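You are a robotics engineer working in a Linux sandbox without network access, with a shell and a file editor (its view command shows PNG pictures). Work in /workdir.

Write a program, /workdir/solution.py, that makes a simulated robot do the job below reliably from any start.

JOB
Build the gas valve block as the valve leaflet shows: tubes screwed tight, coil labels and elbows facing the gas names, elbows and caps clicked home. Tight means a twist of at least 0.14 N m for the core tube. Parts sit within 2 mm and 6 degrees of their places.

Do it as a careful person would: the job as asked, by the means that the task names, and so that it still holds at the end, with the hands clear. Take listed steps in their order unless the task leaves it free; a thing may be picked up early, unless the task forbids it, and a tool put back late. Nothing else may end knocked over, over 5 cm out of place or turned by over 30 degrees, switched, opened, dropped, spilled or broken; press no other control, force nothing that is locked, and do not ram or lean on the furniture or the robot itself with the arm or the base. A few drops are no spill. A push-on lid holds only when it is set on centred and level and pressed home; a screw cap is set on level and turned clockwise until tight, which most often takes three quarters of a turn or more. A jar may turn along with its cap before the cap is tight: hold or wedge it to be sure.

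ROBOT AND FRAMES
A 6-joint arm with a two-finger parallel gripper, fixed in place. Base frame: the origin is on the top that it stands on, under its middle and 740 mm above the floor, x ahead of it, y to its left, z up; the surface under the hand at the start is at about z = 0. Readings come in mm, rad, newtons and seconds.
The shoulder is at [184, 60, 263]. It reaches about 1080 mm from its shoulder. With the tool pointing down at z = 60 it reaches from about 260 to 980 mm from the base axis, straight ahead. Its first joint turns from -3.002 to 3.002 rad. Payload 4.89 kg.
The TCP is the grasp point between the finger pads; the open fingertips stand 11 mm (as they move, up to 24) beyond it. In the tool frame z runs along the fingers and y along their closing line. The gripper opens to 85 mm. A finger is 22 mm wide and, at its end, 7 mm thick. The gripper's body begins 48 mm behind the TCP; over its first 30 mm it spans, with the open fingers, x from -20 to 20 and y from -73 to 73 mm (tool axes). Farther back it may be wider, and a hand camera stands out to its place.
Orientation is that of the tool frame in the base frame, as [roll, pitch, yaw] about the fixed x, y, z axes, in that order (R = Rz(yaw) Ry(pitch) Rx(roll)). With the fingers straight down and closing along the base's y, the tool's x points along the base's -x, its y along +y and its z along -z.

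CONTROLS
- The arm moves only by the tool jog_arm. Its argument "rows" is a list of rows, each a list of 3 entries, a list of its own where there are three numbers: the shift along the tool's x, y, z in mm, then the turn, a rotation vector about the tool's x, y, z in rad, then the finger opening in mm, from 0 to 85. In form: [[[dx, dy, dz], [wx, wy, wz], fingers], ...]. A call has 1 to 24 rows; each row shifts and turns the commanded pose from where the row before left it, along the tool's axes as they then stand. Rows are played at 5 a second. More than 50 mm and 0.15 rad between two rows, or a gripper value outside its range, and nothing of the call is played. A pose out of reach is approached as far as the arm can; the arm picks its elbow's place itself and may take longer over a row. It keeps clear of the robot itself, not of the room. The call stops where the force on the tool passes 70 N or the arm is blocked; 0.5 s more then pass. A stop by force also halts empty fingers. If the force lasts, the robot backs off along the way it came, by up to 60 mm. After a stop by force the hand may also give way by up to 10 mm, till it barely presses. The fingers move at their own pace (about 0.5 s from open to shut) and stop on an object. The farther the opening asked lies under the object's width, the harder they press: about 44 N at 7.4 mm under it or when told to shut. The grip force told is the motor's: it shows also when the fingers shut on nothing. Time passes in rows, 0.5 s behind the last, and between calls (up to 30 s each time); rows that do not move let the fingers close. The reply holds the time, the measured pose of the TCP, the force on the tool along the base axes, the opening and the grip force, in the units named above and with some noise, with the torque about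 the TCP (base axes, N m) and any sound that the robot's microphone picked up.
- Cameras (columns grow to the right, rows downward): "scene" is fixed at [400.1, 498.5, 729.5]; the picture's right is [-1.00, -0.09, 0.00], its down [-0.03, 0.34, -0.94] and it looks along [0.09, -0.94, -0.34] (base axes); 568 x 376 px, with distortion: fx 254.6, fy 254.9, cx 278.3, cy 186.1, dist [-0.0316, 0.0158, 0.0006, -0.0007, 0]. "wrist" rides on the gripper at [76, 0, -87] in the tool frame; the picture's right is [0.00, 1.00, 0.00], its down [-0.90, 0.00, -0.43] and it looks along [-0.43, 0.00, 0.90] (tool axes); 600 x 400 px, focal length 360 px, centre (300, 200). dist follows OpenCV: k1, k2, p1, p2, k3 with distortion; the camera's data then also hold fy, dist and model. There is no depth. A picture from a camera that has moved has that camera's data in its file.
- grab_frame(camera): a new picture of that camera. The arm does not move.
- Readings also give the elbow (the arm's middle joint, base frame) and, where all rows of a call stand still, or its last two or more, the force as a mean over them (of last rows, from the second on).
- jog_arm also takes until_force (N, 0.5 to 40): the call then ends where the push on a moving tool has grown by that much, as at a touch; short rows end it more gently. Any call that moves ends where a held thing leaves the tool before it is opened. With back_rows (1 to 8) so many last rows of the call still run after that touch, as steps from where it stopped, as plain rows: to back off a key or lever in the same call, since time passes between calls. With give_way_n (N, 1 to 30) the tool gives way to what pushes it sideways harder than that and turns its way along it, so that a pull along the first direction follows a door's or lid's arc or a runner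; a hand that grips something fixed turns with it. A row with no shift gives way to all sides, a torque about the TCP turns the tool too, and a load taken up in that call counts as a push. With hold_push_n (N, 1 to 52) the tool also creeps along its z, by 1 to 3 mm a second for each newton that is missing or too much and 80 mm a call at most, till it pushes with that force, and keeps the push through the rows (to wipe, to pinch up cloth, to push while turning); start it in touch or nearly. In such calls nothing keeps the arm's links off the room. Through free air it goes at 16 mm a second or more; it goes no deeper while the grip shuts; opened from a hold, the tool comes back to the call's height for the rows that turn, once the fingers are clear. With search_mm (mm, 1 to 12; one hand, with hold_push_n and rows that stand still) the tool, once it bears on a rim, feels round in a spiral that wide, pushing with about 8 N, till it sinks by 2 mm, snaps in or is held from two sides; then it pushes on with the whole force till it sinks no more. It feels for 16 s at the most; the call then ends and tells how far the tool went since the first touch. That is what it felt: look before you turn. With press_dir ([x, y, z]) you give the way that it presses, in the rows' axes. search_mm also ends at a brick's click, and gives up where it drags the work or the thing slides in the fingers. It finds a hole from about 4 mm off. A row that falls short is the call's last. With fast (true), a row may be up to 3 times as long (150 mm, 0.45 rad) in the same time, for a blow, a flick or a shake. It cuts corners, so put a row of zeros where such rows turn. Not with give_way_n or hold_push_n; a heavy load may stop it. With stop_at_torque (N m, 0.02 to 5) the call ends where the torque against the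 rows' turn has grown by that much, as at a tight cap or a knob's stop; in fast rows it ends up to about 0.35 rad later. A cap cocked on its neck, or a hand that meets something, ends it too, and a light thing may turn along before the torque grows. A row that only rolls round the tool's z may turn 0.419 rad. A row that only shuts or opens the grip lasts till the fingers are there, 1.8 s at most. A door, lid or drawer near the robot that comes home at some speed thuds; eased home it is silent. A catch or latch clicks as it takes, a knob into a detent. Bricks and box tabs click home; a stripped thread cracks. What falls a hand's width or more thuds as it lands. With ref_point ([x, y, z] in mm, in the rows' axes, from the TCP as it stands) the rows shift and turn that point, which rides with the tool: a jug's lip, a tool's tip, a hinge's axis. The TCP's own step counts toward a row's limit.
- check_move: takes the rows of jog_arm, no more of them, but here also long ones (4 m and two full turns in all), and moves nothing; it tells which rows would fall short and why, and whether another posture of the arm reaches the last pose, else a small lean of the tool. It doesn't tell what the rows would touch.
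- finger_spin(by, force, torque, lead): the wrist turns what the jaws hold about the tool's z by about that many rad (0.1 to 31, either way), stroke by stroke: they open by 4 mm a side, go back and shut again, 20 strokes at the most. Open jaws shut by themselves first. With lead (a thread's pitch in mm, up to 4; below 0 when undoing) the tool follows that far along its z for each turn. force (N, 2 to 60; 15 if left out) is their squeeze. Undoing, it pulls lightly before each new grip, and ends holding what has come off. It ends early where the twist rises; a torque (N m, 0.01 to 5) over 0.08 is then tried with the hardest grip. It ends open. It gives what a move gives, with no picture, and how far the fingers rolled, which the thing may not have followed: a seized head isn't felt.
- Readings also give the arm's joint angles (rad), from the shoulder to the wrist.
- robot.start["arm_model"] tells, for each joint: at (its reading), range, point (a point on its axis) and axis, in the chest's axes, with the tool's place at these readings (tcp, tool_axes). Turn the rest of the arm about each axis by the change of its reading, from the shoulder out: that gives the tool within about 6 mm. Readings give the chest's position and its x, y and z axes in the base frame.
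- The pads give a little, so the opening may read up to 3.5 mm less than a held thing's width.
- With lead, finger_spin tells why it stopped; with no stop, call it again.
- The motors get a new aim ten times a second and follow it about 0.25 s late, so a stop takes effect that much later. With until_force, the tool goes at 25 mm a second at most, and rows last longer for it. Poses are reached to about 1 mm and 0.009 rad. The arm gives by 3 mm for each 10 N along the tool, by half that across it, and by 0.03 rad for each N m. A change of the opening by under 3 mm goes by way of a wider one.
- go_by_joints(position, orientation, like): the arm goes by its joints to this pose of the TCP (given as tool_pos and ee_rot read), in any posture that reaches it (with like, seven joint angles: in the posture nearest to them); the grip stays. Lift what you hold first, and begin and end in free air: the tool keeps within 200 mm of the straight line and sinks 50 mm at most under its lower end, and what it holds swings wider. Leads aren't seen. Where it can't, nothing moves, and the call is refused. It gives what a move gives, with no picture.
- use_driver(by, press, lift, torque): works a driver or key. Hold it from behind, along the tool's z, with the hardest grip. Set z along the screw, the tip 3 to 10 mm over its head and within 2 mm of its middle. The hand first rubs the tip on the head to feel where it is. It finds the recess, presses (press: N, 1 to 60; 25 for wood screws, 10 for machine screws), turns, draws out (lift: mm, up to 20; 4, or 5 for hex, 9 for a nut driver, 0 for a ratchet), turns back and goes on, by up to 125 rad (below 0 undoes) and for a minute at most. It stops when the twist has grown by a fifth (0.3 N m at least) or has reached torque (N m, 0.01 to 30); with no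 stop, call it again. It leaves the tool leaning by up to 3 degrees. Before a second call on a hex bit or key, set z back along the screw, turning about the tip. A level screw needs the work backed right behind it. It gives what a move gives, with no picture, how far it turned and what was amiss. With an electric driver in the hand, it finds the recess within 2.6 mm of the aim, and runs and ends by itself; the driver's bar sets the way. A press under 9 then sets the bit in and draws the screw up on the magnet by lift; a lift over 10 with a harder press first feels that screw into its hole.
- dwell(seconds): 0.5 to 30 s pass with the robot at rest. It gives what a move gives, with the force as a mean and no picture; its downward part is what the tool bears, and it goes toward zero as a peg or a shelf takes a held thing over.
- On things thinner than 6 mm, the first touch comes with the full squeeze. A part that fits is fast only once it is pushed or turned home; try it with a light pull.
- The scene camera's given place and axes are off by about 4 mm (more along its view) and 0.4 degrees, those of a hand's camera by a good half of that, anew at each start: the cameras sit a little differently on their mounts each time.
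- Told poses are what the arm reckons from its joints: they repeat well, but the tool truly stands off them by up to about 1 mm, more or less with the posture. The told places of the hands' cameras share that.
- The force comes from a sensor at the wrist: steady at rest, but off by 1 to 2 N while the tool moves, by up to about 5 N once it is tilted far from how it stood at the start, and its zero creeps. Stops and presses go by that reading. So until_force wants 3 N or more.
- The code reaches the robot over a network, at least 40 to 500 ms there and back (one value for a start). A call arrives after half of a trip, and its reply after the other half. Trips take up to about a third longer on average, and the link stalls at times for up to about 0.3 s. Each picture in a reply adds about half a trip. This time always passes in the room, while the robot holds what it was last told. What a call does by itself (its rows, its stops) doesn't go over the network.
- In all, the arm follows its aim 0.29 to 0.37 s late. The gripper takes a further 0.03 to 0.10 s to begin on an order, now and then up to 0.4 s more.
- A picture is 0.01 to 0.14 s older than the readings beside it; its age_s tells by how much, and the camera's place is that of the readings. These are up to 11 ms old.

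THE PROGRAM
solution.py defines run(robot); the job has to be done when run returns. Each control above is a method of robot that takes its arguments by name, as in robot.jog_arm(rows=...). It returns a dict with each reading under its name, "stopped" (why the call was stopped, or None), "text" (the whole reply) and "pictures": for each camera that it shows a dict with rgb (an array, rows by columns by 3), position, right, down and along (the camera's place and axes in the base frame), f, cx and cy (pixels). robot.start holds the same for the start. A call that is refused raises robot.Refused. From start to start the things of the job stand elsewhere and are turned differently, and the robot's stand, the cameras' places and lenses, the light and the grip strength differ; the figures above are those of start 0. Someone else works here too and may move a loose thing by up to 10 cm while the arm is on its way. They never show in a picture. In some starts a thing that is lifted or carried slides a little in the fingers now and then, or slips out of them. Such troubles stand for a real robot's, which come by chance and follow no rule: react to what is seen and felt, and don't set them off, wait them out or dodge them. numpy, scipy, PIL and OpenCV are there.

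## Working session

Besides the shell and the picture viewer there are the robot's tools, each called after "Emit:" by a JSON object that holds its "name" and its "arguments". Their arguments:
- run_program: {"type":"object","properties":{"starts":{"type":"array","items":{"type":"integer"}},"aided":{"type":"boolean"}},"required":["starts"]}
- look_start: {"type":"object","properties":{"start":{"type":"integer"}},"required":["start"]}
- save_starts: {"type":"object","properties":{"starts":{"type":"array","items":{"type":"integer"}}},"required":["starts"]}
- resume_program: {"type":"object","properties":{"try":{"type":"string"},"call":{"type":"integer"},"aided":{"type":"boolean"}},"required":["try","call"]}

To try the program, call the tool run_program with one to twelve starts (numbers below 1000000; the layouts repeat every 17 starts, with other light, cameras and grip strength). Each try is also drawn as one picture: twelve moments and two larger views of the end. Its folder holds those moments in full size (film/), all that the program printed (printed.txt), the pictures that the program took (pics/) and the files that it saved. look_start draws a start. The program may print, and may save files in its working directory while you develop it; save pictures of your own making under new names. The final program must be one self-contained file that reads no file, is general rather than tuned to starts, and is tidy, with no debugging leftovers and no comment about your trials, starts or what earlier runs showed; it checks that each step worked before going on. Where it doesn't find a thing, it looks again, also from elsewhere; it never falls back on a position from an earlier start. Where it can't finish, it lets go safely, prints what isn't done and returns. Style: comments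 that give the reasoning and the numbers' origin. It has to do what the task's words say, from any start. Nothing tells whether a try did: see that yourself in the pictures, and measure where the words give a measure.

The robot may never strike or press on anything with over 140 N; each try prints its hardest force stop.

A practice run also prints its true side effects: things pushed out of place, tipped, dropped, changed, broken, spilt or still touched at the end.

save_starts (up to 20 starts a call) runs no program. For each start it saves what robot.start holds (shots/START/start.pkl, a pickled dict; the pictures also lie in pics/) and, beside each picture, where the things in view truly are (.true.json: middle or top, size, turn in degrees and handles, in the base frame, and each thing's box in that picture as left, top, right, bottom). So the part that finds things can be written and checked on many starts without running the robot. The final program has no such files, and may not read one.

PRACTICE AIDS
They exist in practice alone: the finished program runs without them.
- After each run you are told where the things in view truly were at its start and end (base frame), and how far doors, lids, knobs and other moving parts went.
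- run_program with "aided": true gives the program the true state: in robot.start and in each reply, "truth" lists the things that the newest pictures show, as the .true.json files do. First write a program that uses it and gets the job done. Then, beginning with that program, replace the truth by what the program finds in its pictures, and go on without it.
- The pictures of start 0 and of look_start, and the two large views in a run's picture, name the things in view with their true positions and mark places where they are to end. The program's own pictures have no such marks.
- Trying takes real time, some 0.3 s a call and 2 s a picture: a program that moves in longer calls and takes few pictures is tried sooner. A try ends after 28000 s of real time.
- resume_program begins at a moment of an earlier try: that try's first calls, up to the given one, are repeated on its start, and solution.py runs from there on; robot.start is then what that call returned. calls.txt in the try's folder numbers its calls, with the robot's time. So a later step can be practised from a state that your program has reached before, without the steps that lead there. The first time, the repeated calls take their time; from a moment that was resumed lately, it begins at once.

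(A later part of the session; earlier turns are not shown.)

```bash
cd /workdir && cat src/s4_vision.py
```

```text
# ---------------------------------------------------------------------------------------------
# Pictures, and fitting shapes to them
# ---------------------------------------------------------------------------------------------

def ramp(x, low, high):
    return np.clip((x - low) / (high - low), 0, 1)


def blur(image, sigma):
    return cv2.GaussianBlur(image, (0, 0), sigma)


def sample(image, pixels):
    """The image's values at an array of pixels (two leading axes); zero outside."""
    if not pixels.size:
        return np.zeros(pixels.shape[:2] + image.shape[2:])
    return cv2.remap(image, pixels.astype(np.float32), None, cv2.INTER_LINEAR)


class Picture:
    def __init__(self, frame):
        self.told = self.pose = pose(np.c_[frame['right'], frame['down'], frame['along']], frame['position'])
        self.focal = np.array([frame['f'], frame.get('fy', frame['f'])])
        self.centre = np.array([frame['cx'], frame['cy']]) - .5
        self.distortion = frame.get('dist')
        # Brightness, red over green and blue over green, as logarithms: shadows change only the first.
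        logs = np.log(blur(frame['rgb'].astype(np.float32), .7) + 10)
        self.tones = np.dstack([logs.mean(2), logs[..., 0] - logs[..., 1], logs[..., 2] - logs[..., 1]])
        self.size = np.array(logs.shape[1::-1])

    @property
    def eye(self):
        return self.pose[:3, 3]

    def project(self, points):
        local = (points - self.eye) @ self.pose[:3, :3]
        flat = local[..., :2] / np.maximum(local[..., 2:], 1e-2)
        if self.distortion is not None:
            r2 = np.minimum((flat * flat).sum(-1, keepdims=True), 4)
            flat = flat * (1 + self.distortion[0] * r2 + self.distortion[1] * r2 * r2)
        return np.clip(flat * self.focal + self.centre, -9e3, 9e3)

    def silhouette(self, solids, at, grow):
        """A mask of where these solids show, grown by some mm."""
        mask = np.zeros(self.size[::-1], np.uint8)
        for solid in solids:
            points = surface_of((solid,), 20.)
            points = apply(at, points + grow * np.sign(points - points.mean(0)))
            points = points[(points - self.eye) @ self.pose[:3, 2] > 8]
            if len(points) > 2:
                cv2.fillConvexPoly(mask, cv2.convexHull(np.rint(self.project(points)).astype(np.int32)), 1)
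        return mask > 0

    def woody(self):
        """Pixels in the range of colours that the bench has under any of the lights."""
        return (abs(self.tones[..., 1] - .2) < .16) & (abs(self.tones[..., 2] + .36) < .17)


class Look(Picture):
    """A hand-camera picture with its colour and edge maps. Colours are taken relative to the bench's wood."""

    def __init__(self, frame, tool, opening, wood=None, correction=np.zeros(6)):
        super().__init__(frame)
        self.tool, self.pose = tool, nudged(self.told, correction)
        self.clear = ~self.silhouette(finger_shape(round(opening)), tool, 0.) & ~self.silhouette(STAND.shape, pose(), 2.)
        self.clear[[0, -1]] = self.clear[:, [0, -1]] = False
        woody = self.woody() & self.clear
        own = np.median(self.tones[woody if woody.mean() > .03 else self.clear], 0)
        self.wood = own if wood is None else np.r_[own[0], wood[1:]]
        level, a, b = np.moveaxis(self.tones - self.wood.astype(np.float32), 2, 0)
        # Relative to wood, (a, b) is about (-.16, .27) for anything grey, (0, -.6) for the caps, (0, -.35) for
        # brass, and (.6, .15), (-.8, -.2), (-.5, .75) for the red, green and blue elbows.
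        red, green, blue = ramp(a - .3 * np.abs(b), .12, .3), ramp(np.minimum(-a - .6 * b, -a), .15, .4), ramp(b, .38, .55)
        plain = (1 - red) * (1 - green) * (1 - blue)
        grey = ramp(b, .06, .18) * plain
        dark = ramp(-level, .25, .55) * ramp(b, -.05, .1) * plain
        maps = {'red': red, 'green': green, 'blue': blue, 'yellow': ramp(-b, .08, .25) * plain, 'dark': dark,
                'steel': grey * ramp(level, -.9, -.5), 'light': ramp(level, -.8, -.4) * plain,
                'hole': ramp(-level, .2, .7), 'wood': 1 - ramp(np.hypot(a, b), .09, .17)}
        self.maps = {colour: shown * self.clear for colour, shown in maps.items()}
        # Edges as doubled angles, so that the channels add up whatever their sign.
        channels = self.tones * np.float32([1, 2, 1.2])
        dx, dy = (cv2.Sobel(channels, cv2.CV_32F, i, 1 - i, scale=1 / 8) for i in (1, 0))
        self.edges = np.dstack([(dx * dx - dy * dy).sum(2), 2 * (dx * dy).sum(2)])
        sharp = self.edges * (self.clear / ((dx * dx + dy * dy).sum(2) + np.float32(FAINT_EDGE ** 2)))[..., None]
        # A coarse search steps by 2 mm, so it gets the edges' directions blurred by half of that.
        soft = blur(sharp, self.focal[0] / max(self.eye[2], 100))
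        self.directions = [edges.reshape(-1, 2) for edges in (sharp, soft * self.clear[..., None])]

    def normals(self, points, ways):
        """The pixels of points on edges, and the edges' normals there."""
        pixels = self.project(points)
        along = unit(self.project(points + .1 * ways) - pixels)
        return pixels, along[:, ::-1] * [-1, 1]

    def index(self, pixels):
        pixels = np.clip(np.rint(pixels), 0, self.size - 1).astype(int)
        return pixels[..., 1] * self.size[0] + pixels[..., 0]

    def match(self, points, ways, reach):
        """For points on edges: how far (px) the picture's edge lies across each, with what weight, and
        how that distance changes as the point moves."""
        pixels, normals = self.normals(points, ways)
        steps = np.linspace(-2.5, 2.5, 21) * reach
        edges = sample(self.edges, pixels[:, None] + normals[:, None] * steps[:, None])
        strength = np.maximum((edges * doubled(normals)[:, None]).sum(2), 0)
        peak = strength.max(1) + 1e-12
        votes = (strength / peak[:, None]) ** 1.5 * np.exp(-.5 * (steps / reach) ** 2)
        offsets = votes @ steps / (votes.sum(1) + 1e-9)
        weights = peak / (peak + FAINT_EDGE ** 2) * self.clear.ravel()[self.index(pixels)] / (1 + (offsets / reach) ** 2)
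        local = (points - self.eye) @ self.pose[:3, :3]
        slopes = np.c_[normals, -(normals * local[:, :2]).sum(1) / local[:, 2]] * self.focal[0] / local[:, 2:]
        return offsets, weights, slopes @ self.pose[:3, :3].T


FAINT_EDGE = .015  # change of the logarithms per pixel; grain and wood figure stay under a third of it
EDGE_STEP, PATCH = 1.5, 2.5  # mm between a model's edge points and between its colour points


def doubled(normals):
    x, y = normals.T
    return np.float32([x * x - y * y, 2 * x * y]).T


def unhidden(bodies, points, eye):
    """Which points are seen from eye past these bodies."""
    depths = np.array([.6, 1.2, 2.2, 3.5, 5, 7, 10, 13, 17, 21, 26, 32, 39, 47, 56, 66, 78])
    rays = points[:, None] + unit(eye - points)[:, None] * depths[:, None]
    return ~np.any([body.holds(rays).any(1) for body in bodies] + [np.zeros(len(points), bool)], 0)


@lru_cache(8192)
def edges_from(shape, eye):
    """The edge points of a shape that are seen from eye, about evenly spaced in the picture, and their
    directions; all in the shape's frame."""
    points, ways = map(np.vstack, zip(*[solid.edges(np.array(eye), EDGE_STEP) for solid in shape]))
    lengths = np.linalg.norm(np.cross(ways, unit(eye - points)), axis=1)
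    kept = np.diff(np.floor(np.cumsum(lengths)), prepend=0) > 0
    points, ways = points[kept], ways[kept]
    seen = unhidden([Body(shape, pose())], points, eye)
    return points[seen], ways[seen]


@lru_cache(8192)
def patches_from(kind, eye):
    """Evenly spread points of a part's skin as seen from eye, in its own frame, and their colours."""
    ray = unit(np.array(eye) - kind.middle)
    side = unit(cross(ray, np.eye(3)[np.argmin(np.abs(ray))]))
    flat = kind.skin @ np.c_[side, cross(ray, side)] / PATCH
    cells = np.rint(flat)
    near = np.nonzero(np.linalg.norm(flat - cells, axis=1) < .38)[0]
    near = near[np.argsort(-kind.skin[near] @ ray)]
    front = near[np.unique(cells[near] @ [1, 999], return_index=True)[1]]
    return kind.skin[front], kind.colours[front]


def eye_of(at, look, coarse):
    """The camera's place in a thing's frame, rounded so that the views of it can be used again."""
    eye = apply(inverse(at), look.eye)
    return tuple(unit(np.rint(unit(eye - [0, 0, 15]) * 5)) * 260 + [0, 0, 15] if coarse else np.rint(eye / 4) * 4)


def outline(shape, at, look, others=(), coarse=False):
    """The edge points of a shape that a look shows past the other bodies, and their directions."""
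    points, ways = edges_from(shape, eye_of(at, look, coarse))
    seen = unhidden(others, apply(at, points), look.eye) if others else slice(None)
    return points[seen], ways[seen]


# How much of its colour a point must show to speak for the part, and what the point then counts. Steel
# mirrors the wood, so little is asked of it; holes may show anything that lies behind them.
COLOUR_RULES = {'steel': (.25, .5), 'hole': (.4, .7), 'light': (.5, 1.)}


def rate(kind, at, looks, others=(), shifts=np.zeros((1, 3)), coarse=False):
    """How well a part at this pose, moved by each shift, explains the looks.

    Returns the scores (matched edge and colour points less unmatched ones, per look), and the shares
    of matched edges and of the part's telling colour."""
    sums = np.zeros((5, len(shifts)))
    middle = apply(at, kind.middle)
    for look in looks:
        moves = np.rint(look.project(middle + shifts) - look.project(middle)).astype(int) @ [[1], [look.size[0]]]
        points, ways = outline(kind.shape, at, look, others, coarse)
        pixels, normals = look.normals(apply(at, points), ways @ at[:3, :3].T)
        index = look.index(pixels) + moves
        agree = look.directions[coarse].take(index, 0, mode='clip').reshape(len(shifts), -1) @ doubled(normals).ravel()
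        count = look.clear.take(index, mode='clip').sum(1)
        sums[:3] += agree - .25 * count, agree, count
        patches, colours = patches_from(kind, eye_of(at, look, coarse))
        patches = apply(at, patches)
        seen = unhidden(others, patches, look.eye) if others else True
        index = look.index(look.project(patches))
        for colour in {solid.colour for solid in kind.shape}:
            own = index[(colours == colour) & seen] + moves
            shown, count = (image.take(own, mode='clip').sum(1) for image in (look.maps[colour], look.clear))
            least, worth = COLOUR_RULES.get(colour, (.5, 1.))
            sums[0] += worth * (shown - least * count)
            if colour == kind.colour:
                sums[3:] += shown, count
    return sums[0] / len(looks), sums[1] / (sums[2] + 1), sums[3] / (sums[4] + 1)


LEVEL = np.eye(6)[[0, 1, 5]]  # the motions of a thing that lies on a level top: x, y and yaw
FREE = np.eye(6)


def fit(shape, at, looks, motions=LEVEL, others=(), reaches=(3, 2, 2, 1.4, 1.4, 1, 1, 1), coarse=False):
    """Moves a shape by the given motions (rows of shift and turn, base axes) till its edges lie on the looks'."""
    for k, reach in enumerate(reaches):
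        if k % 4 == 0:
            outlines = [outline(shape, at, look, others, coarse) for look in looks]
        pivot = apply(at, (shape[0].low + shape[0].high) / 2)
        # The damping stands for a doubt of 1 mm and 0.1 rad per step against about a pixel per point.
        normal, push = motions @ np.diag([1, 1, 1, 100, 100, 100.]) @ motions.T, np.zeros(len(motions))
        for look, (points, ways) in zip(looks, outlines):
            points = apply(at, points)
            offsets, weights, slopes = look.match(points, ways @ at[:3, :3].T, reach)
            rows = np.c_[slopes, np.cross(points - pivot, slopes)] @ motions.T
            normal += rows.T @ (rows * weights[:, None])
            push += rows.T @ (weights * offsets)
        step = 1.3 * np.linalg.solve(normal, push) @ motions
        at = pose(Rotation.from_rotvec(step[3:]).as_matrix(), pivot + step[:3]) @ shift(*-pivot) @ at
    return at


def matched(shape, at, look, others=()):
    """The share of a shape's edges in view that lie on edges of the look."""
    points, ways = outline(shape, at, look, others)
    points = apply(at, points)
    weights = look.match(points, ways @ at[:3, :3].T, 1.5)[1]
    return weights.sum() / (look.clear.ravel()[look.index(look.project(points))].sum() + 1)


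def label_reading(at, looks):
    """Above zero if the coil's "24 V" reads upright, below if upside down, zero if no look shows it.

    The space before the V lies 2.5 mm right of the label's middle, and the 4 as far to the left."""
    x, z = np.meshgrid(np.linspace(1.6, 3.4, 4), np.linspace(14, 20, 7))
    reading = 0.
    for look in looks:
        ray = apply(inverse(at), look.eye) - (0, -18, 17)
        space, four, blank = (look.project(apply(at, np.dstack([side * x, 0 * x - 18, height])))
                              for side, height in ((1, z), (-1, z), (2, 0 * z + 11)))
        if -ray[1] > .3 * np.linalg.norm(ray) and sample(look.maps['light'], blank).mean() > .7:
            reading += (sample(look.tones, space) - sample(look.tones, four))[..., 0].mean()
    return reading


def upright_or_not(kind, at, looks):
    """The pose, turned over if it is a coil's and the looks show its label upside down."""
    return at @ OVERTURNED if kind is COIL and label_reading(at, looks) < -.1 else at


def clearly_best(parts):
    """The first of these fits, unless one of the freer ones after it explains the looks clearly better."""
    best = max(parts, key=lambda part: part.score)
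    return best if best.score > parts[0].score + .1 * abs(parts[0].score) + 2 else parts[0]


def spot_block(pictures, cell=4.):
    """How clearly a green, a red and a blue disc show in a row at the block's height, and its rough pose by them."""
    x, y = np.meshgrid(np.arange(-700, 1100, cell), np.arange(-1000, 1000, cell))
    plan = 0
    for picture in pictures:
        logs = picture.tones * np.float32([0, 1, 1])
        purity = np.dstack([logs[..., k] - np.delete(logs, k, 2).max(2) for k in range(3)])
        plan += blur(sample(purity, picture.project(np.dstack([x, y, np.full(x.shape, BLOCK_TOP)]))), 4 / cell)

    def seen(k, at, dx, dy):
        move = -apply(at, (dx, dy, 0)) / cell
        return cv2.warpAffine(plan[..., k], np.float32([[1, 0, move[0]], [0, 1, move[1]]]), x.shape[::-1])

    best = (-np.inf, None)
    for yaw in range(0, 360, 4):
        turn = spin(2, yaw)
        score = np.min([seen(k, turn, along, 0) - np.max([seen(k, turn, along + dx, dy).clip(0) for dx, dy in
                                                          ((33, 0), (-33, 0), (0, 30))], 0)
                        for k, along in enumerate(STATIONS.values())], 0)
        i = np.unravel_index(score.argmax(), score.shape)
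        if score[i] > best[0]:
            best = (score[i], shift(x[i], y[i]) @ turn @ shift(y=-PORT_Y))
    return best


def calibrate(block, looks, correction):
    """Fits the block's top and the camera's true seat on the hand to looks from several sides and heights.

    Returns the block's pose, the correction to the camera's told pose, and the share of matched edges."""
    for reach in (4, 4, 3, 3, 2, 2, 1.5, 1.5) + (1,) * 10:
        # The block stands at z = 0 within half a millimetre; the camera's told seat is good to a few
        # millimetres and 0.004 rad. The weights allow for errors that all points share.
        prior = np.r_[0, 0, 300, 0, [.5] * 3, [3e5] * 3]
        normal, push = np.diag(prior + 1), -prior * np.r_[block[:3, 3], 0, correction]
        for look in looks:
            points, ways = outline(BLOCK_MARKS, block, look)
            points = apply(block, points)
            offsets, weights, slopes = look.match(points, ways @ block[:3, :3].T, reach)
            axes = look.pose[:3, :3]
            rows = np.c_[slopes, np.cross(points - block[:3, 3], slopes)[:, 2],
                         -slopes @ axes, -np.cross(points - look.eye, slopes) @ axes]
            normal += rows.T @ (rows * weights[:, None])
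            push += rows.T @ (weights * offsets)
        step = 1.2 * np.linalg.solve(normal, push)
        block = shift(*step[:3]) @ block @ spin(2, np.degrees(step[3]))
        correction = correction + step[4:]
        for look in looks:
            look.pose = nudged(look.told, correction)
    return block, correction, np.mean([matched(BLOCK_MARKS, block, look) for look in looks])
```

```bash
cd /workdir && cat src/s5_world.py
```

```text
# ---------------------------------------------------------------------------------------------
# What the robot knows of the bench, and how it finds it in pictures
# ---------------------------------------------------------------------------------------------

def bench_cover(block, looks, height):
    """A plan of what is not wood (+0.5), wood (-0.5) or unseen (0) at a height.

    On the bench itself one look that shows wood is proof enough; higher up the looks are averaged."""
    points = Ground.points(block, height)
    pixels = [look.project(points) for look in looks]
    seen = np.array([sample(look.clear.astype(np.float32), p) > .99 for look, p in zip(looks, pixels)])
    wood = np.array([sample(look.maps['wood'], p) for look, p in zip(looks, pixels)]) * seen
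    return np.float32((.5 - (wood.sum(0) / seen.sum(0).clip(1) if height else wood.max(0))) * seen.any(0))


def find_rectangle(cover, size, low, high):
    """The pose in the plan of the rectangle, with its middle between low and high, that stands out best."""
    best = (-np.inf, None)
    for yaw in np.arange(-30, 31, 1.5):
        points = Ground.points(spin(2, yaw))[..., :2]
        turned = sample(cover, (points - Ground.low[:2]) / Ground.CELL)
        inner, whole, outer = (cv2.boxFilter(turned, -1, [int((side + band) / Ground.CELL) | 1 for side in size],
                                             normalize=False) for band in (-16, 0, 16))
        score = (2 * whole - inner - outer) * ((points > low) & (points < high)).all(2)
        i = np.unravel_index(score.argmax(), score.shape)
        if score[i] > best[0]:
            best = (score[i], spin(2, yaw) @ shift(Ground.X[i], Ground.Y[i]))
    return best[1]


def spots(look, kind):
    """The rays through the blobs of a kind's colour and size in a look, with their strengths."""
    size = (7 if kind is COIL else 3.5) * look.focal[0] / look.eye[2] / 2
    shown = cv2.resize(look.maps[kind.colour], None, fx=.5, fy=.5, interpolation=cv2.INTER_AREA)
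    response = blur(shown, size) - .7 * blur(shown, 4 * size)
    peaks = (response == ndimage.maximum_filter(response, int(6 * size))) & (response > (.15 if kind is PLUNGER else .35))
    rows, columns = np.nonzero(peaks)
    flat = (2 * np.c_[columns, rows] + .5 - look.centre) / look.focal
    return zip(response[rows, columns], unit(np.c_[flat, np.ones(len(flat))] @ look.pose[:3, :3].T))


SHIFTS = np.array([(x, y, 0) for x in np.arange(-8, 9, 2.) for y in np.arange(-8, 9, 2.)])


class World:
    def __init__(self, block):
        self.block = Body(BLOCK, block)
        self.racks, self.loose, self.fitted = [], [], []
        # Till it has been surveyed, all that may stand on the bench is one lump, with the leaflets behind it.
        self.wall = Body((Box((-2000, 370, 0), (2000, 900, 2000)), Box((-1100, 150, 0), (-680, 400, 500))), block)
        self.clutter = Body((Box((-600, -320, 0), (1200, 250, 100)),), block)
        self.leaflet = Body((Tent(-320, 1000),), block @ shift(y=130))

    def bodies(self, but=None):
        return [body for body in (self.block, self.wall, self.leaflet, self.clutter, *self.racks, *self.loose, *self.fitted)
                if body is not but]

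    def around(self, point, but=None, within=70):
        """The things near a point; by default those that may hide some of a part there."""
        return [body for body in (self.block, *self.racks, *self.loose, *self.fitted)
                if body is not but and body.hull.distance(body.local(point)) < within]

    def move_block(self, at):
        """Moves the block, and with it all that stands in it."""
        for part in self.loose + self.fitted:
            if (np.abs(self.block.local(part.middle)[:2]) < BLOCK[0].half[:2]).all():
                part.pose = at @ inverse(self.block.pose) @ part.pose
        self.block.pose = at

    def map_bench(self, looks):
        """Finds the racks beside the block, the leaflet behind it, and what else covers the bench."""
        block = self.block.pose
        covers = {height: bench_cover(block, looks, height) for height in (0, 5, 19)}
        self.racks = []
        for shape, low, high in ((PLUNGER_RACK, (-450, -200), (-150, 200)), (COIL_RACK, (150, -200), (420, 200))):
            at = block @ find_rectangle(covers[shape[0].high[2]], 2 * shape[0].half[:2], low, high)
            self.racks.append(Body(shape, fit(shape[:1], at, [look for look in looks if apart(look.pose, at) < 550])))
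        foot = block @ find_rectangle(covers[0], (420, 190), (-250, 150), (250, 400)) @ shift(y=-95)
        face = fit(LEAFLET_FACE, foot @ spin(0, -Tent.LEAN), [look for look in looks if apart(look.pose, foot) < 550])
        self.leaflet = Body(LEAFLET, face @ spin(0, Tent.LEAN) @ shift(y=-2))
        points = Ground.points(block, 1.)
        covered = ndimage.binary_closing(covers[0] > .1, iterations=6) | (covers[0] == 0) & (Ground.Y > 150)
        for body in (self.block, self.leaflet, *self.racks):
            covered &= body.hull.distance(body.local(points)) > 10
        # No part is 60 mm across, so what is wider than that is something else.
        covered = cv2.morphologyEx(covered.astype(np.uint8), cv2.MORPH_OPEN, np.ones((30, 30), np.uint8)) > 0
        self.clutter = Body((Ground(covered),), block)

    def in_sight(self, point, eye):
        ray = point + np.outer(np.arange(25, np.linalg.norm(eye - point), 8), unit(eye - point))
        return not any(body.holds(ray).any() for body in (STAND, self.block, self.leaflet))

    def showing(self, point, looks, most=4):
        """The nearest of the looks that show a point."""
        star = point + 10 * np.r_[np.eye(3), -np.eye(3)]
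        clear = [look for look in looks if look.clear.ravel()[look.index(look.project(star))].all()
                 and self.in_sight(point, look.eye)]
        return sorted(clear, key=lambda look: np.linalg.norm(look.eye - point))[:most]

    def floors(self, point):
        """The heights of the level tops on which a part at this place could stand; on the plunger rack
        also that of a tube's foot in one of its holes."""
        heights, lowest = [0.], 0.
        for body in (self.block, *self.racks):
            for top in (solid for solid in body.shape if isinstance(solid, Box)):
                beyond = (np.abs(body.local(point) - top.middle) - top.half)[:2].max()
                heights += [top.high[2]] * int(beyond < 8)
                lowest = max(lowest, top.high[2] * (beyond < -8))
        return [height for height in heights if height >= lowest] + [19 - 6.8] * int(lowest == 19)

    def settle(self, kind, at, looks, but=None):
        """The part fitted from this pose: lying as it does, or any way if that explains the looks clearly better."""
        others = self.around(apply(at, kind.middle), but)
        poses = [fit(kind.shape, at, looks, LEVEL, others)]
        if len(looks) > 1:
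            poses.append(fit(kind.shape, poses[0], looks, FREE, others, (4, 3, 3, 2, 2, 2, 1.4, 1.4, 1, 1, 1, 1)))
        poses = [upright_or_not(kind, at, looks) for at in poses]
        return clearly_best([Part(kind, at, *np.ravel(rate(kind, at, looks, others))) for at in poses])

    def search(self, kind, eye, ray, looks):
        """The best of all the ways in which a part of this kind could lie on a ray."""
        def point_at(height):
            return eye + ray * (height - eye[2]) / ray[2]

        floors = [floor for floor in (0, 5, 8, 19 - 6.8, 19, BLOCK_TOP) if floor in self.floors(point_at(floor + 12))]
        views = self.showing(point_at(min(floors) + 15), looks) if floors else []
        tries = []
        for rest, floor in itertools.product(kind.rests, floors if views else ()):
            x, y, _ = point_at(floor + apply(rest, kind.middle)[2])
            poses = [shift(x, y, floor) @ spin(2, yaw) @ rest
                     for yaw in range(0, 360, 360 if kind.is_round and abs(rest[2, 2]) > .99 else 15)]
            scores = np.array([rate(kind, at, views[:3], (), SHIFTS, True)[0] for at in poses])
            best = scores.max(1)
            tries += [(best[k], shift(*SHIFTS[scores[k].argmax()]) @ poses[k])
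                      for k in np.nonzero((best >= np.roll(best, 1)) & (best >= np.roll(best, -1)))[0]]
        tries = sorted(tries, key=lambda entry: -entry[0])[:10]
        poses = [fit(kind.shape, at, views, reaches=(3, 2, 2, 1.4), coarse=True)
                 for score, at in tries if score > .6 * tries[0][0] + 3]
        part = self.best_of(kind, poses, views)
        return part and self.best_of(kind, [part.pose] + [part.pose @ twin for twin in kind.twins], views)

    def best_of(self, kind, poses, looks, but=None):
        poses = sorted(poses, key=lambda at: -rate(kind, at, looks)[0][0])[:3]
        # Parts are laid out standing, so the other ways of lying need a little more proof.
        return max((self.settle(kind, at, looks, but) for at in poses), default=None,
                   key=lambda part: part.score * (1.04 if part.pose[2, 2] > .9 else 1))

    def recheck(self, looks, parts):
        """Refits those of these loose parts that the looks show. Any no longer there are forgotten and returned."""
        gone = []
        for part in list(parts):
            views = [look for look in self.showing(part.middle, looks)
                     if unhidden(self.around(part.middle, part), part.middle[None], look.eye)[0]]
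            if not views:
                continue
            seen = self.settle(part.kind, part.pose, views, part)
            if seen.plausible and apart(seen.pose, part.pose) < 6:
                part.pose = seen.pose
            else:
                self.loose.remove(part)
                gone.append(part)
        return gone

    def lacking(self, kind):
        return STOCK[kind] - sum(part.kind is kind for part in self.loose + self.fitted)

    def find_missing(self, looks, thorough=False):
        """Searches the looks for the kinds of which too few are known; on the block only if thorough."""
        for kind in STOCK:
            lacking = self.lacking(kind)
            blobs = [(*blob, look) for look in looks for blob in spots(look, kind)] if lacking > 0 else []
            # The block bears all the colours, and the racks are as grey as steel.
            misleading = [] if thorough else [self.block] + self.racks * (kind is PLUNGER)
            found, sure, tried = [], [], []
            for _, ray, look in sorted(blobs, key=lambda blob: -blob[0]):
                path = look.eye + np.outer(np.arange(110, -1, -3) - look.eye[2], ray / ray[2])
                x, y = self.block.local(path[-1])[:2]
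                if (abs(x) > 570 or not -400 < y < 330 or self.clutter.distance(path[-1:])[0] < 3
                        or any(body.distance(path).min() < 3 for body in (self.leaflet, *misleading,
                                                                          *self.loose, *self.fitted, *sure))
                        or any(np.linalg.norm(path - point, axis=1).min() < 8 for point in tried)):
                    continue
                tried.append(path[-5])
                part = self.search(kind, look.eye, ray, looks)
                if part and part.plausible:
                    found.append(part)
                    sure += [part] * int(part.edges > .6)
                if len(sure) >= lacking:
                    break
            for part in sorted(found, key=lambda part: -part.edges - .2 * part.colour):
                if lacking > 0 and not any(part.overlaps(other) for other in self.loose + self.fitted):
                    self.loose.append(part)
                    lacking -= 1
```

```bash
cd /workdir && cat src/s6_plan.py
```

```text
# ---------------------------------------------------------------------------------------------
# Keeping clear, and planning ways, views and grips
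# ---------------------------------------------------------------------------------------------

FAR = 20.  # mm: gaps are not told apart beyond this


def segment_distance(points, a, b):
    along = np.clip((points - a) @ (b - a) / ((b - a) @ (b - a)), 0, 1)
    return np.linalg.norm(points - a - along[:, None] * (b - a), axis=1)


def own_gap(links, arm, radii, hand):
    """How far the robot stays from itself, beyond the distances at which check_move safely lets a move pass."""
    plate, mast, column = STAND.shape
    wrist, upper_arm, forearm = arm[24:], links[0][:2], links[2][:2]
    return min((mast.distance(arm) - radii).min() - 3, plate.distance(wrist).min() - 76,
               column.distance(wrist).min() - 72, column.distance(hand).min() - 36,
               segment_distance(wrist, *upper_arm).min() - 128, segment_distance(hand, *upper_arm).min() - 95,
               segment_distance(hand, *forearm).min() - 62)


def gaps(bodies, tool, opening, held=None, strict=True):
    """How far arm, hand and held part stay from the end of the reach, the bench, the robot's foot and each body.

    None if the arm cannot take the pose, or, if strict, only without a margin."""
    q = joints_for(tool)
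    if q is None or strict and not within(q, PLAN_RANGES):
        return None
    links = arm_at(q)[1]
    arm = np.vstack([a + np.outer(np.arange(8) / 7, b - a) for a, b, _ in links])
    radii = np.repeat([radius for _, _, radius in links], 8)
    hand, margins = hand_balls(int(np.ceil(opening)))
    hand = apply(tool, hand)
    if own_gap(links, arm, radii, hand[::5]) < (0 if strict else -12):
        return None
    load = apply(tool @ held.pose, surface_of(held.shape)) if held else np.zeros((0, 3))
    points, radii = np.vstack([hand, load, arm]), np.r_[margins, np.zeros(len(load)), radii]
    bottoms = points[:, 2] - radii
    low = bottoms < 105 + FAR
    low_points, low_radii = points[low], radii[low]
    found = [min(FAR, (UPPER_ARM + FOREARM) * (1 - np.cos(q[2] / 2))), min(FAR, bottoms.min()),
             STAND.gap(points[:-len(arm)], radii[:-len(arm)], FAR)]
    for body in bodies:
        if body.hull.high[2] > 105:
            found.append(body.gap(points, radii, FAR))
        else:
            near = low.any() and body.hull.distance(body.local(tool[:3, 3])) < 300
            found.append(body.gap(low_points, low_radii, FAR) if near else FAR)
    return np.array(found)


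def clearance(bodies, tool, opening, held=None, strict=True):
    found = gaps(bodies, tool, opening, held, strict)
    return -np.inf if found is None else found.min()


def crowding(bodies, stages):
    """A cost that grows as the stages (tool, opening, held) come close to anything; infinite under 1 mm."""
    least = FAR
    for stage in stages:
        found = gaps(bodies, *stage)
        if found is None or found.min() < 1:
            return np.inf
        least = np.minimum(least, found)
    return (4 / least - 4 / FAR).sum()


def line(start, goal, step=45., turn=.14):
    """Poses along the straight way, close enough together for the rows of jog_arm."""
    whole = turn_between(start, goal)
    count = int(np.ceil(max(1, apart(start, goal) / step, np.linalg.norm(whole) / turn)))
    return [pose(start[:3, :3] @ Rotation.from_rotvec(whole * share).as_matrix(),
                 start[:3, 3] + (goal - start)[:3, 3] * share) for share in np.arange(1, count + 1) / count]


def joint_path(stops):
    """Poses that join the stops by even turns of the joints, three to a row; None if one is out of reach."""
    joints = [joints_for(stop) for stop in stops]
    if any(q is None for q in joints):
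        return None
    path = []
    for a, b in zip(joints, joints[1:]):
        probe = [arm_at(a + (b - a) * k / 8)[0] for k in range(9)]
        rows = 8 * max(max(apart(u, v) / 46, np.linalg.norm(turn_between(u, v)) / .138) for u, v in zip(probe, probe[1:]))
        count = 3 * int(np.ceil(rows))
        path += [arm_at(a + (b - a) * (k + 1) / count)[0] for k in range(count)]
    return path


def lifted(tool, height, righted):
    """The pose raised to a height and with a share of its lean taken out; nearer in or farther out if need be."""
    ahead, outward = tool[:3, 2], unit((tool[:3, 3] - SHOULDER) * [1, 1, 0])
    righting = Rotation.from_rotvec(righted * np.radians(tilt(-ahead)) * unit(cross(UP, ahead)))
    raised = pose(righting.as_matrix() @ tool[:3, :3], (*tool[:2, 3], max(height, tool[2, 3])))
    options = (shift(*-pull * outward) @ raised for pull in (0, 60, 120, 200, 300, -60, -120))
    return next((option for option in options if clearance([], option, 40) > 15), tool)


def detour(start, goal, free, seed):
    """Stops that join two poses by free turns of the joints, found by growing random trees from both."""
    ends, random = [joints_for(start), joints_for(goal)], np.random.default_rng(seed)
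    trees = [[[end]] for end in ends]

    def advance(a, b):
        """The last free posture on the way from a to b, in steps of about 20 mm at the hand."""
        steps = np.linspace(a, b, 2 + int(np.abs(b - a) @ [40, 40, 25, 15, 12, 8]))[1:]
        return [a, *itertools.takewhile(lambda q: free(arm_at(q)[0]), steps)][-1]

    def grow(tree, toward):
        branch = min(tree, key=lambda branch: np.linalg.norm(branch[-1] - toward))
        tree.append(branch + [advance(branch[-1], toward)])
        return tree[-1][-1]

    for k in range(500 * all(end is not None for end in ends)):
        near, far = trees[k % 2], trees[1 - k % 2]
        toward = near[random.integers(len(near))][-1] + random.normal(0, [.15, .2, .25, .4, .4, .6])
        reached = grow(near, toward.clip(*PLAN_RANGES))
        if np.allclose(grow(far, reached), reached):
            rest, stops = trees[0][-1][1:] + trees[1][-1][::-1], [ends[0]]
            while rest:
                skipped = next((i for i in range(len(rest) - 1, 0, -1) if np.allclose(advance(stops[-1], rest[i]), rest[i])), 0)
                stops, rest = stops + [rest[skipped]], rest[skipped + 1:]
            return [arm_at(q)[0] for q in stops]
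    return None


def routes(bodies, start, goal, opening, held=None):
    """Clear ways between two poses, the lowest first: a part that slips out then falls least."""
    ends = [(end, clearance(bodies, end, opening, held, False)) for end in (start, goal)]

    def free(tool):
        """The arm lags and cuts corners, so it gets 15 mm of room, less only close to a tight end."""
        room = min(15, *(max(gap - 1.5, -3) + .06 * apart(tool, end) for end, gap in ends))
        return clearance(bodies, tool, opening, held, min(apart(tool, start), apart(tool, goal)) > 80) >= room

    # With a leaning hand the camera may meet the forearm as the wrist rolls; with an upright one it does not.
    for style in [None, *itertools.product((110, 150, 210, 330, 450), (0, 1))]:
        path = joint_path([start, *(lifted(end, *style) for end in (start, goal) if style), goal])
        if path is not None and all(map(free, path[2::3] + path[::3] + path[1::3])):
            yield path[2::3] or [goal]
    for stops in itertools.takewhile(bool, (detour(start, goal, free, seed) for seed in range(3))):
        yield joint_path(stops)[2::3]


def views(world, target, distance, azimuth, slant, start):
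    """Tool poses that show a point about as asked (azimuth in the block's frame), the best first."""
    frame, now, options = pose(world.block.pose[:3, :3], target), joints_for(start), []
    for turn, lean, roll in itertools.product((0, 25, -25, 55, -55, 90, -90, 135, -135, 180),
                                              {slant, 0, 12, 25, 40, 55}, (0, 45, -45, 90, -90, 180)):
        tool = frame @ view_pose((0, 0, 0), distance, azimuth + turn, lean, roll)
        q = joints_for(tool)
        if q is not None:
            # Looking straight down, it matters only that the picture's long side lies along the bench.
            askew = abs(turn) / 30 + abs(roll) / 90 if slant else abs(np.sin(np.radians(turn + roll))) / 2
            options.append((askew + abs(lean - slant) / 12 + (0 if now is None else .3 * np.abs(q - now).max()), tool))
    for _, tool in sorted(options, key=lambda option: option[0]):
        if world.in_sight(target, (tool @ CAMERA)[:3, 3]) and clearance(world.bodies(), tool, 85) >= FAR:
            yield tool


def faces(left, right, low, high):
    """Points at which both pads can bear, in the plane between them."""
    return np.array([(x, 0, z) for x in np.arange(left, right + .1, 2) for z in np.arange(low, high + .1, 1.)])


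def holds_on(kind):
    """Where a part can be pinched: a frame whose y is the closing line, the width, the bearing points and a cost."""
    if kind is PLUNGER:
        return [(pose(), 11.9, faces(0, 0, 2, 38), 0)]
    if kind is TUBE:
        return [(pose(), 17, faces(0, 0, 19, 50), 0), (pose(), 28.1, faces(0, 0, 7, 18), 0)]
    if kind is CAP:
        return [(pose(), 22.2, faces(0, 0, 0, 11), 0)]
    if kind is COIL:
        ends = faces(-14, 14, -16, 16)
        return [(spin(2, 90), 32, faces(-16, 16, 2, 32), 0), (shift(y=1.5), 39, faces(-10, 10, 6, 28), 1),
                (shift(z=17) @ spin(0, 90), 34, ends[np.linalg.norm(ends, axis=1) > 10], 1)]
    end = faces(-6, 6, -6, 6)
    return [(spin(2, 90), 16, faces(-7, 7, -9, 7), 0), (shift(y=-8.25), 32.5, end[np.linalg.norm(end, axis=1) < 7.3], 1),
            (shift(z=-7.5) @ spin(0, 90), 31, end[np.linalg.norm(end, axis=1) < 4.1], 2)]


@lru_cache(None)
def grips_on(kind, skew):
    """All grips on a part with the pads so many degrees askew, as arrays: the tool's pose in the part's frame,
    the width, a cost, a number shared by grips that differ only by a shift, and the fingertips' corners."""
    rows = []
    for group, ((frame, width, bearing, extra), angle) in enumerate(itertools.product(holds_on(kind), range(0, 360, 15))):
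        axes = frame @ spin(1, angle)
        bearing, skin = bearing @ spin(1, angle)[:3, :3], apply(inverse(axes), surface_of(kind.shape, 2.))
        wider, middle = skin[np.abs(skin[:, 1]) > width / 2 + .4], skin.mean(0)
        for x in np.arange(-40, 41, 2.):
            inside, blocking = bearing[np.abs(bearing[:, 0] - x) < 10], wider[np.abs(wider[:, 0] - x) < PAD_HALF + 2]
            for depth in np.arange(inside[:, 2].min() + 3, inside[:, 2].max() + 6, 1.5) if len(inside) else ():
                pinched = inside[(inside[:, 2] < depth - .5) & (inside[:, 2] > depth - 34)]
                # Only friction keeps the part from turning between the pads, so the spread of the points counts.
                spread = np.sqrt(pinched.var(0).sum()) if len(pinched) else 0
                if spread < 2 or (blocking[:, 2] < depth + 2).any():
                    continue
                centre = pinched.mean(0)
                cost = extra + 10 / spread + .15 * abs(centre[0] - x) + .03 * np.linalg.norm(centre - middle)
                for flip in (0,) if kind.is_round else (0, 1):
                    tool = axes @ shift(x, 0, depth) @ spin(0, skew) @ shift(z=-fingertip(width)) @ spin(2, 180 * flip)
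                    rows.append((tool, width, cost, 2 * group + flip))
    tools, widths, costs, groups = map(np.array, zip(*rows))
    corners = np.stack([np.c_[np.full(len(rows), x), side * (widths / 2 + out), fingertip(widths), np.ones(len(rows))]
                        for x in (-PAD_HALF, PAD_HALF) for side in (-1, 1) for out in (0, 12)], 1)
    return tools, widths, costs, groups, corners @ tools.transpose(0, 2, 1)


# Where a part is to go: the poses that would do, the level under the fingers, and how far above its place it
# first meets what it goes into.
Target = namedtuple('Target', 'poses floor entry')
# A way to take a part there: the tool at the pick, the part's width, the opening before, the shifts of the way out,
# and the tool at the target.
Move = namedtuple('Move', 'cost pick width opening way_out place')
HOVER = 60.  # mm back from a pick, where the part is in the middle of the picture
LET_GO = 8.  # mm that the fingers open to release


def turned_copies(kind, at):
    return [at @ spin(2, angle) for angle in range(0, 360, 15)] if kind.is_round else [at]


def ways_out(tool):
    """Straight up; or, from under the robot's plate, a little up, out sideways and then up."""
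    yield [shift(z=30), shift(z=55)]
    for far in (20, 45, 70):
        aside = shift(*-far * unit(tool[:3, 2] * [1, 1, 0]))
        yield [shift(z=14), shift(z=14) @ aside, shift(z=55) @ aside]


def pick_option(world, part, tool, width):
    """The cost of this pick, the opening for it and the way out with the part."""
    others, held = world.bodies(part), Part(part.kind, inverse(tool) @ part.pose)
    cost, opening = min((extra + crowding(others, [(tool, width)] + [(tool @ shift(z=-back), width + spare)
                                                                     for back in (0, 14, 30, 45, HOVER)]), width + spare)
                        for spare, extra in ((16, 0), (8, 1.5)))
    if cost < np.inf and clearance([part], tool, opening) > 1:
        for way in ways_out(tool):
            stages = [step @ tool for step in way]
            if (clearance(others, stages[0], width) > 1
                    and all(clearance([], stage, width, held) > 3 for a, b in zip(stages, stages[1:]) for stage in line(a, b, 12))
                    and all(clearance(others, stage, width, held) > 2 for stage in stages[1:])):
                return cost, opening, way
    return np.inf, None, None


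def place_cost(bodies, tool, width, entry):
    return crowding(bodies, [(tool, width + LET_GO), *((shift(z=up) @ tool, width) for up in (0, entry / 2, entry + 15)),
                             *((tool @ shift(z=-back), width + LET_GO) for back in (20, 40, HOVER))])


def plan_moves(world, part, target, start, skew=0, twist=0):
    """Ways to take a part to the target in one grip, the best first; twist turns the grips about the vertical."""
    tools, widths, costs, groups, corners = grips_on(part.kind, skew)
    twisted = shift(*part.middle) @ spin(2, twist) @ shift(*-part.middle) @ part.pose
    sides = [turned_copies(part.kind, twisted), target.poses]
    floors = [max(min(world.floors(part.middle)), apply(part.pose, part.kind.skin)[:, 2].min()), target.floor]
    # The lean and the room under the fingertips, for every turn of every grip, give a quick lower bound of its cost.
    ups = [np.array(poses)[:, 2] for poses in sides]
    leans = [np.degrees(np.arccos(np.clip(-up[:, :3] @ tools[:, :3, 2].T, -1, 1))) for up in ups]
    rooms = [np.where(lean < 70, (corners @ up.T).min(1).T - floor, 0) for up, lean, floor in zip(ups, leans, floors)]
    v, k = np.nonzero((rooms[0] > 1.3) & (rooms[1] > 1.3).any(0))
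    tips = (corners[k] @ np.array(sides[0])[v].transpose(0, 2, 1))[..., :3]
    for body in world.around(part.middle, part, 35):
        rooms[0][v, k] = np.minimum(rooms[0][v, k], body.distance(tips).min(1))
    leans = [(lean / 32) ** 2 for lean in leans]
    bounds = [np.where(room > 1.3, lean + 4 / room.clip(1, FAR) - 4 / FAR, np.inf) for lean, room in zip(leans, rooms)]
    least = costs + bounds[0].min(0) + bounds[1].min(0)
    # Of grips that differ only by a shift, the best and two that reach less deep are enough.
    chosen, depths = [], {}
    for k in np.argsort(least)[:np.isfinite(least).sum()]:
        depth, before = tools[k, :3, 3] @ tools[k, :3, 2], depths.setdefault(groups[k], [])
        if len(before) < 3 and all(depth < other - 1.4 for other in before):
            before.append(depth)
            chosen.append(k)
    moves, now, others = [], joints_for(start), world.bodies(part)

    def best(side, k, near, rate_tool):
        """The cheapest turn of a grip at the pick or at the target, with a small cost for turning the wrist."""
        options = [(v, joints_for(sides[side][v] @ tools[k])) for v in np.nonzero(np.isfinite(bounds[side][:, k]))[0]]
        options = [(0 if near is None else .2 * abs(q[5] - near[5]), v) for v, q in options if q is not None]
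        found = (np.inf, None)
        for turning, v in sorted(options):
            if bounds[side][v, k] + turning < found[0] - .2:
                cost, *details = rate_tool(sides[side][v] @ tools[k])
                found = min(found, (cost + leans[side][v, k] + turning, v, *details), key=lambda option: option[0])
        return found

    for k in chosen:
        if len(moves) > 2 and least[k] > moves[0].cost - .5:
            break
        pick_cost, v, *details = best(0, k, now, lambda tool: pick_option(world, part, tool, widths[k]))
        if pick_cost < np.inf:
            tool = sides[0][v] @ tools[k]
            cost, v = best(1, k, joints_for(tool), lambda at: (place_cost(others, at, widths[k], target.entry),))
            if cost < np.inf:
                moves.append(Move(costs[k] + pick_cost + cost, tool, widths[k], *details, sides[1][v] @ tools[k]))
                moves.sort(key=lambda move: move.cost)
    return moves


# For each kind: how far back from the block's middle it goes, its height there, the level under the
# fingers, and the height at which it first meets what it goes into.
SEATS = {PLUNGER: (BORE_Y, 27, BLOCK_TOP, 43), TUBE: (BORE_Y, 40, BLOCK_TOP, 67), COIL: (BORE_Y, 55, 61, 97),
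         CAP: (BORE_Y, 89.5, 89, 97), **{kind: (PORT_Y, 53, BLOCK_TOP, 66) for kind in ELBOWS.values()}}
PERCH = 3.  # mm above its seat at which an elbow is let go if it is not to click yet


def seat_for(world, kind, station):
    y, z, floor, meets = SEATS[kind]
    return Target(turned_copies(kind, world.block.pose @ shift(STATIONS[station], y, z)), floor, meets - z)


def is_in(part, target):
    """Whether the part is in the target's hole or on its pin, however deep and however turned."""
    x, y, z = (inverse(target.poses[0]) @ part.pose)[:3, 3]
    return np.hypot(x, y) < 3 and z < target.entry - 3 and tilt(part.pose[:3, 2]) < 8


def sits_right(part, seat):
    """Whether the part needs no more than to be screwed or clicked home; 4 degrees leave 2 for the error of sight."""
    return (is_in(part, seat) and (part.pose - seat.poses[0])[2, 3] < 4
            and (part.kind.is_round or np.linalg.norm(turn_between(part.pose, seat.poses[0])) < np.radians(4)))


def swivel(world, part, tool, goal, width):
    """The tool's way that eases a part and turns it in its hole to the goal's yaw; None if that is not clear."""
    eased, grip = part.pose @ shift(z=0 if part.kind is COIL else 2), inverse(part.pose) @ tool
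    yaw = np.degrees(turn_between(part.pose, goal)[2])
    path = [eased @ spin(2, angle) @ grip for angle in np.linspace(0, yaw, 2 + int(abs(yaw) / 6))]
    return path if all(clearance(world.bodies(part), stage, width) > 2 for stage in path) else None


def direct_moves(world, part, seat, start):
    """The moves that take a part to its seat. One that is in it already is better turned than taken out."""
    moves = plan_moves(world, part, seat, start)
    if is_in(part, seat):
        moves = [move if swivel(world, part, move.pick, seat.poses[0], move.width) else move._replace(cost=move.cost + 5)
                 for move in moves]
    return sorted(moves, key=lambda move: move.cost)


def by_the_port(world, part, seat, start):
    """An elbow that cannot go straight home is stood in its port, turned as need be, and gripped anew."""
    turns, found = [seat.poses[0] @ shift(z=PERCH) @ spin(2, yaw) for yaw in range(0, 360, 15)], []
    turns = [at for at in turns if not any(Part(part.kind, at).overlaps(other) for other in world.fitted)]
    lying = part.pose
    while turns and len(found) < 4:
        moves = plan_moves(world, part, Target(turns, seat.floor, seat.entry - PERCH), start)
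        if not moves:
            break
        part.pose = moves[0].place @ inverse(moves[0].pick) @ lying
        turns = [at for at in turns if not np.allclose(at, part.pose, atol=.01)]
        found += [(moves[0].cost + then.cost, moves[0], Target([part.pose], seat.floor, seat.entry - PERCH))
                  for then in direct_moves(world, part, seat, moves[0].place)[:1]]
        part.pose = lying
    return [(move, target) for _, move, target in sorted(found, key=lambda entry: entry[0])]


def free_spot(world):
    """A place on the bench in front of the block with room around it, about 560 mm from the robot's axis,
    where the hand can lean every way."""
    points = apply(world.block.pose, [(x, y, 0) for x in range(-400, 401, 20) for y in range(-300, -119, 20)])
    room = np.min([body.distance(points + 3 * UP) for body in world.bodies()], 0)
    return points[np.argmax(np.minimum(room, 130) - .15 * np.abs(np.hypot(*points.T[:2]) - 560))]


def handy(world, part, at):
    """Whether there is room for the lean, 60 percent of the part's, with which it would be picked from this pose."""
    x, y, _ = at[:3, 2]
    tool = shift(*at[:2, 3], 35) @ spin(2, np.degrees(np.arctan2(y, x))) @ spin(1, 180 + .6 * min(90, tilt(at[:3, 2])))
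    return clearance(world.bodies(part), tool, 40) > 8


def on_the_bench(world, part, start):
    """Moves that set a part down in the open, as near to upright as one grip can turn it. Nothing has
    to fit there, so in the last resort the pads may meet the part askew."""
    spot = shift(*free_spot(world))
    for askew, rest in itertools.product(((0, 0), (-10, 0), (10, 0), (0, -20), (0, 20)),
                                         sorted(part.kind.rests, key=lambda rest: -rest[2, 2])):
        poses = [at for yaw in range(0, 360, 30) if handy(world, part, at := spot @ spin(2, yaw) @ rest)]
        if poses and tilt(rest[:3, 2]) < tilt(part.pose[:3, 2]) + 30:
            target = Target(poses, 0., 0.)
            yield from ((move, target) for move in plan_moves(world, part, target, start, *askew)[:2])


def plans(world, kind, seat, start):
    """What could be done next to fill a seat, as (part, move, target), the best first."""
    parts = sorted((part for part in world.loose if part.kind is kind), key=lambda part: apart(part.pose, seat.poses[0]))
    parts = [part for part in parts if is_in(part, seat)] or parts
    options = []
    for part in parts:
        options += [(part, move, seat) for move in direct_moves(world, part, seat, start)[:3]]
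        if options and options[-1][1].cost < 4:
            break
    yield from sorted(options, key=lambda option: option[1].cost)
    for part in parts:
        if kind in ELBOWS.values():
            yield from ((part, *option) for option in by_the_port(world, part, seat, start))
        yield from ((part, *option) for option in on_the_bench(world, part, start))
    # Last, a neighbour that may be in the fingers' way is set aside.
    for other in world.loose:
        if other.kind is not kind and any(np.linalg.norm(other.middle - part.middle) < 70 for part in parts):
            yield from ((other, *option) for option in on_the_bench(world, other, start))
```

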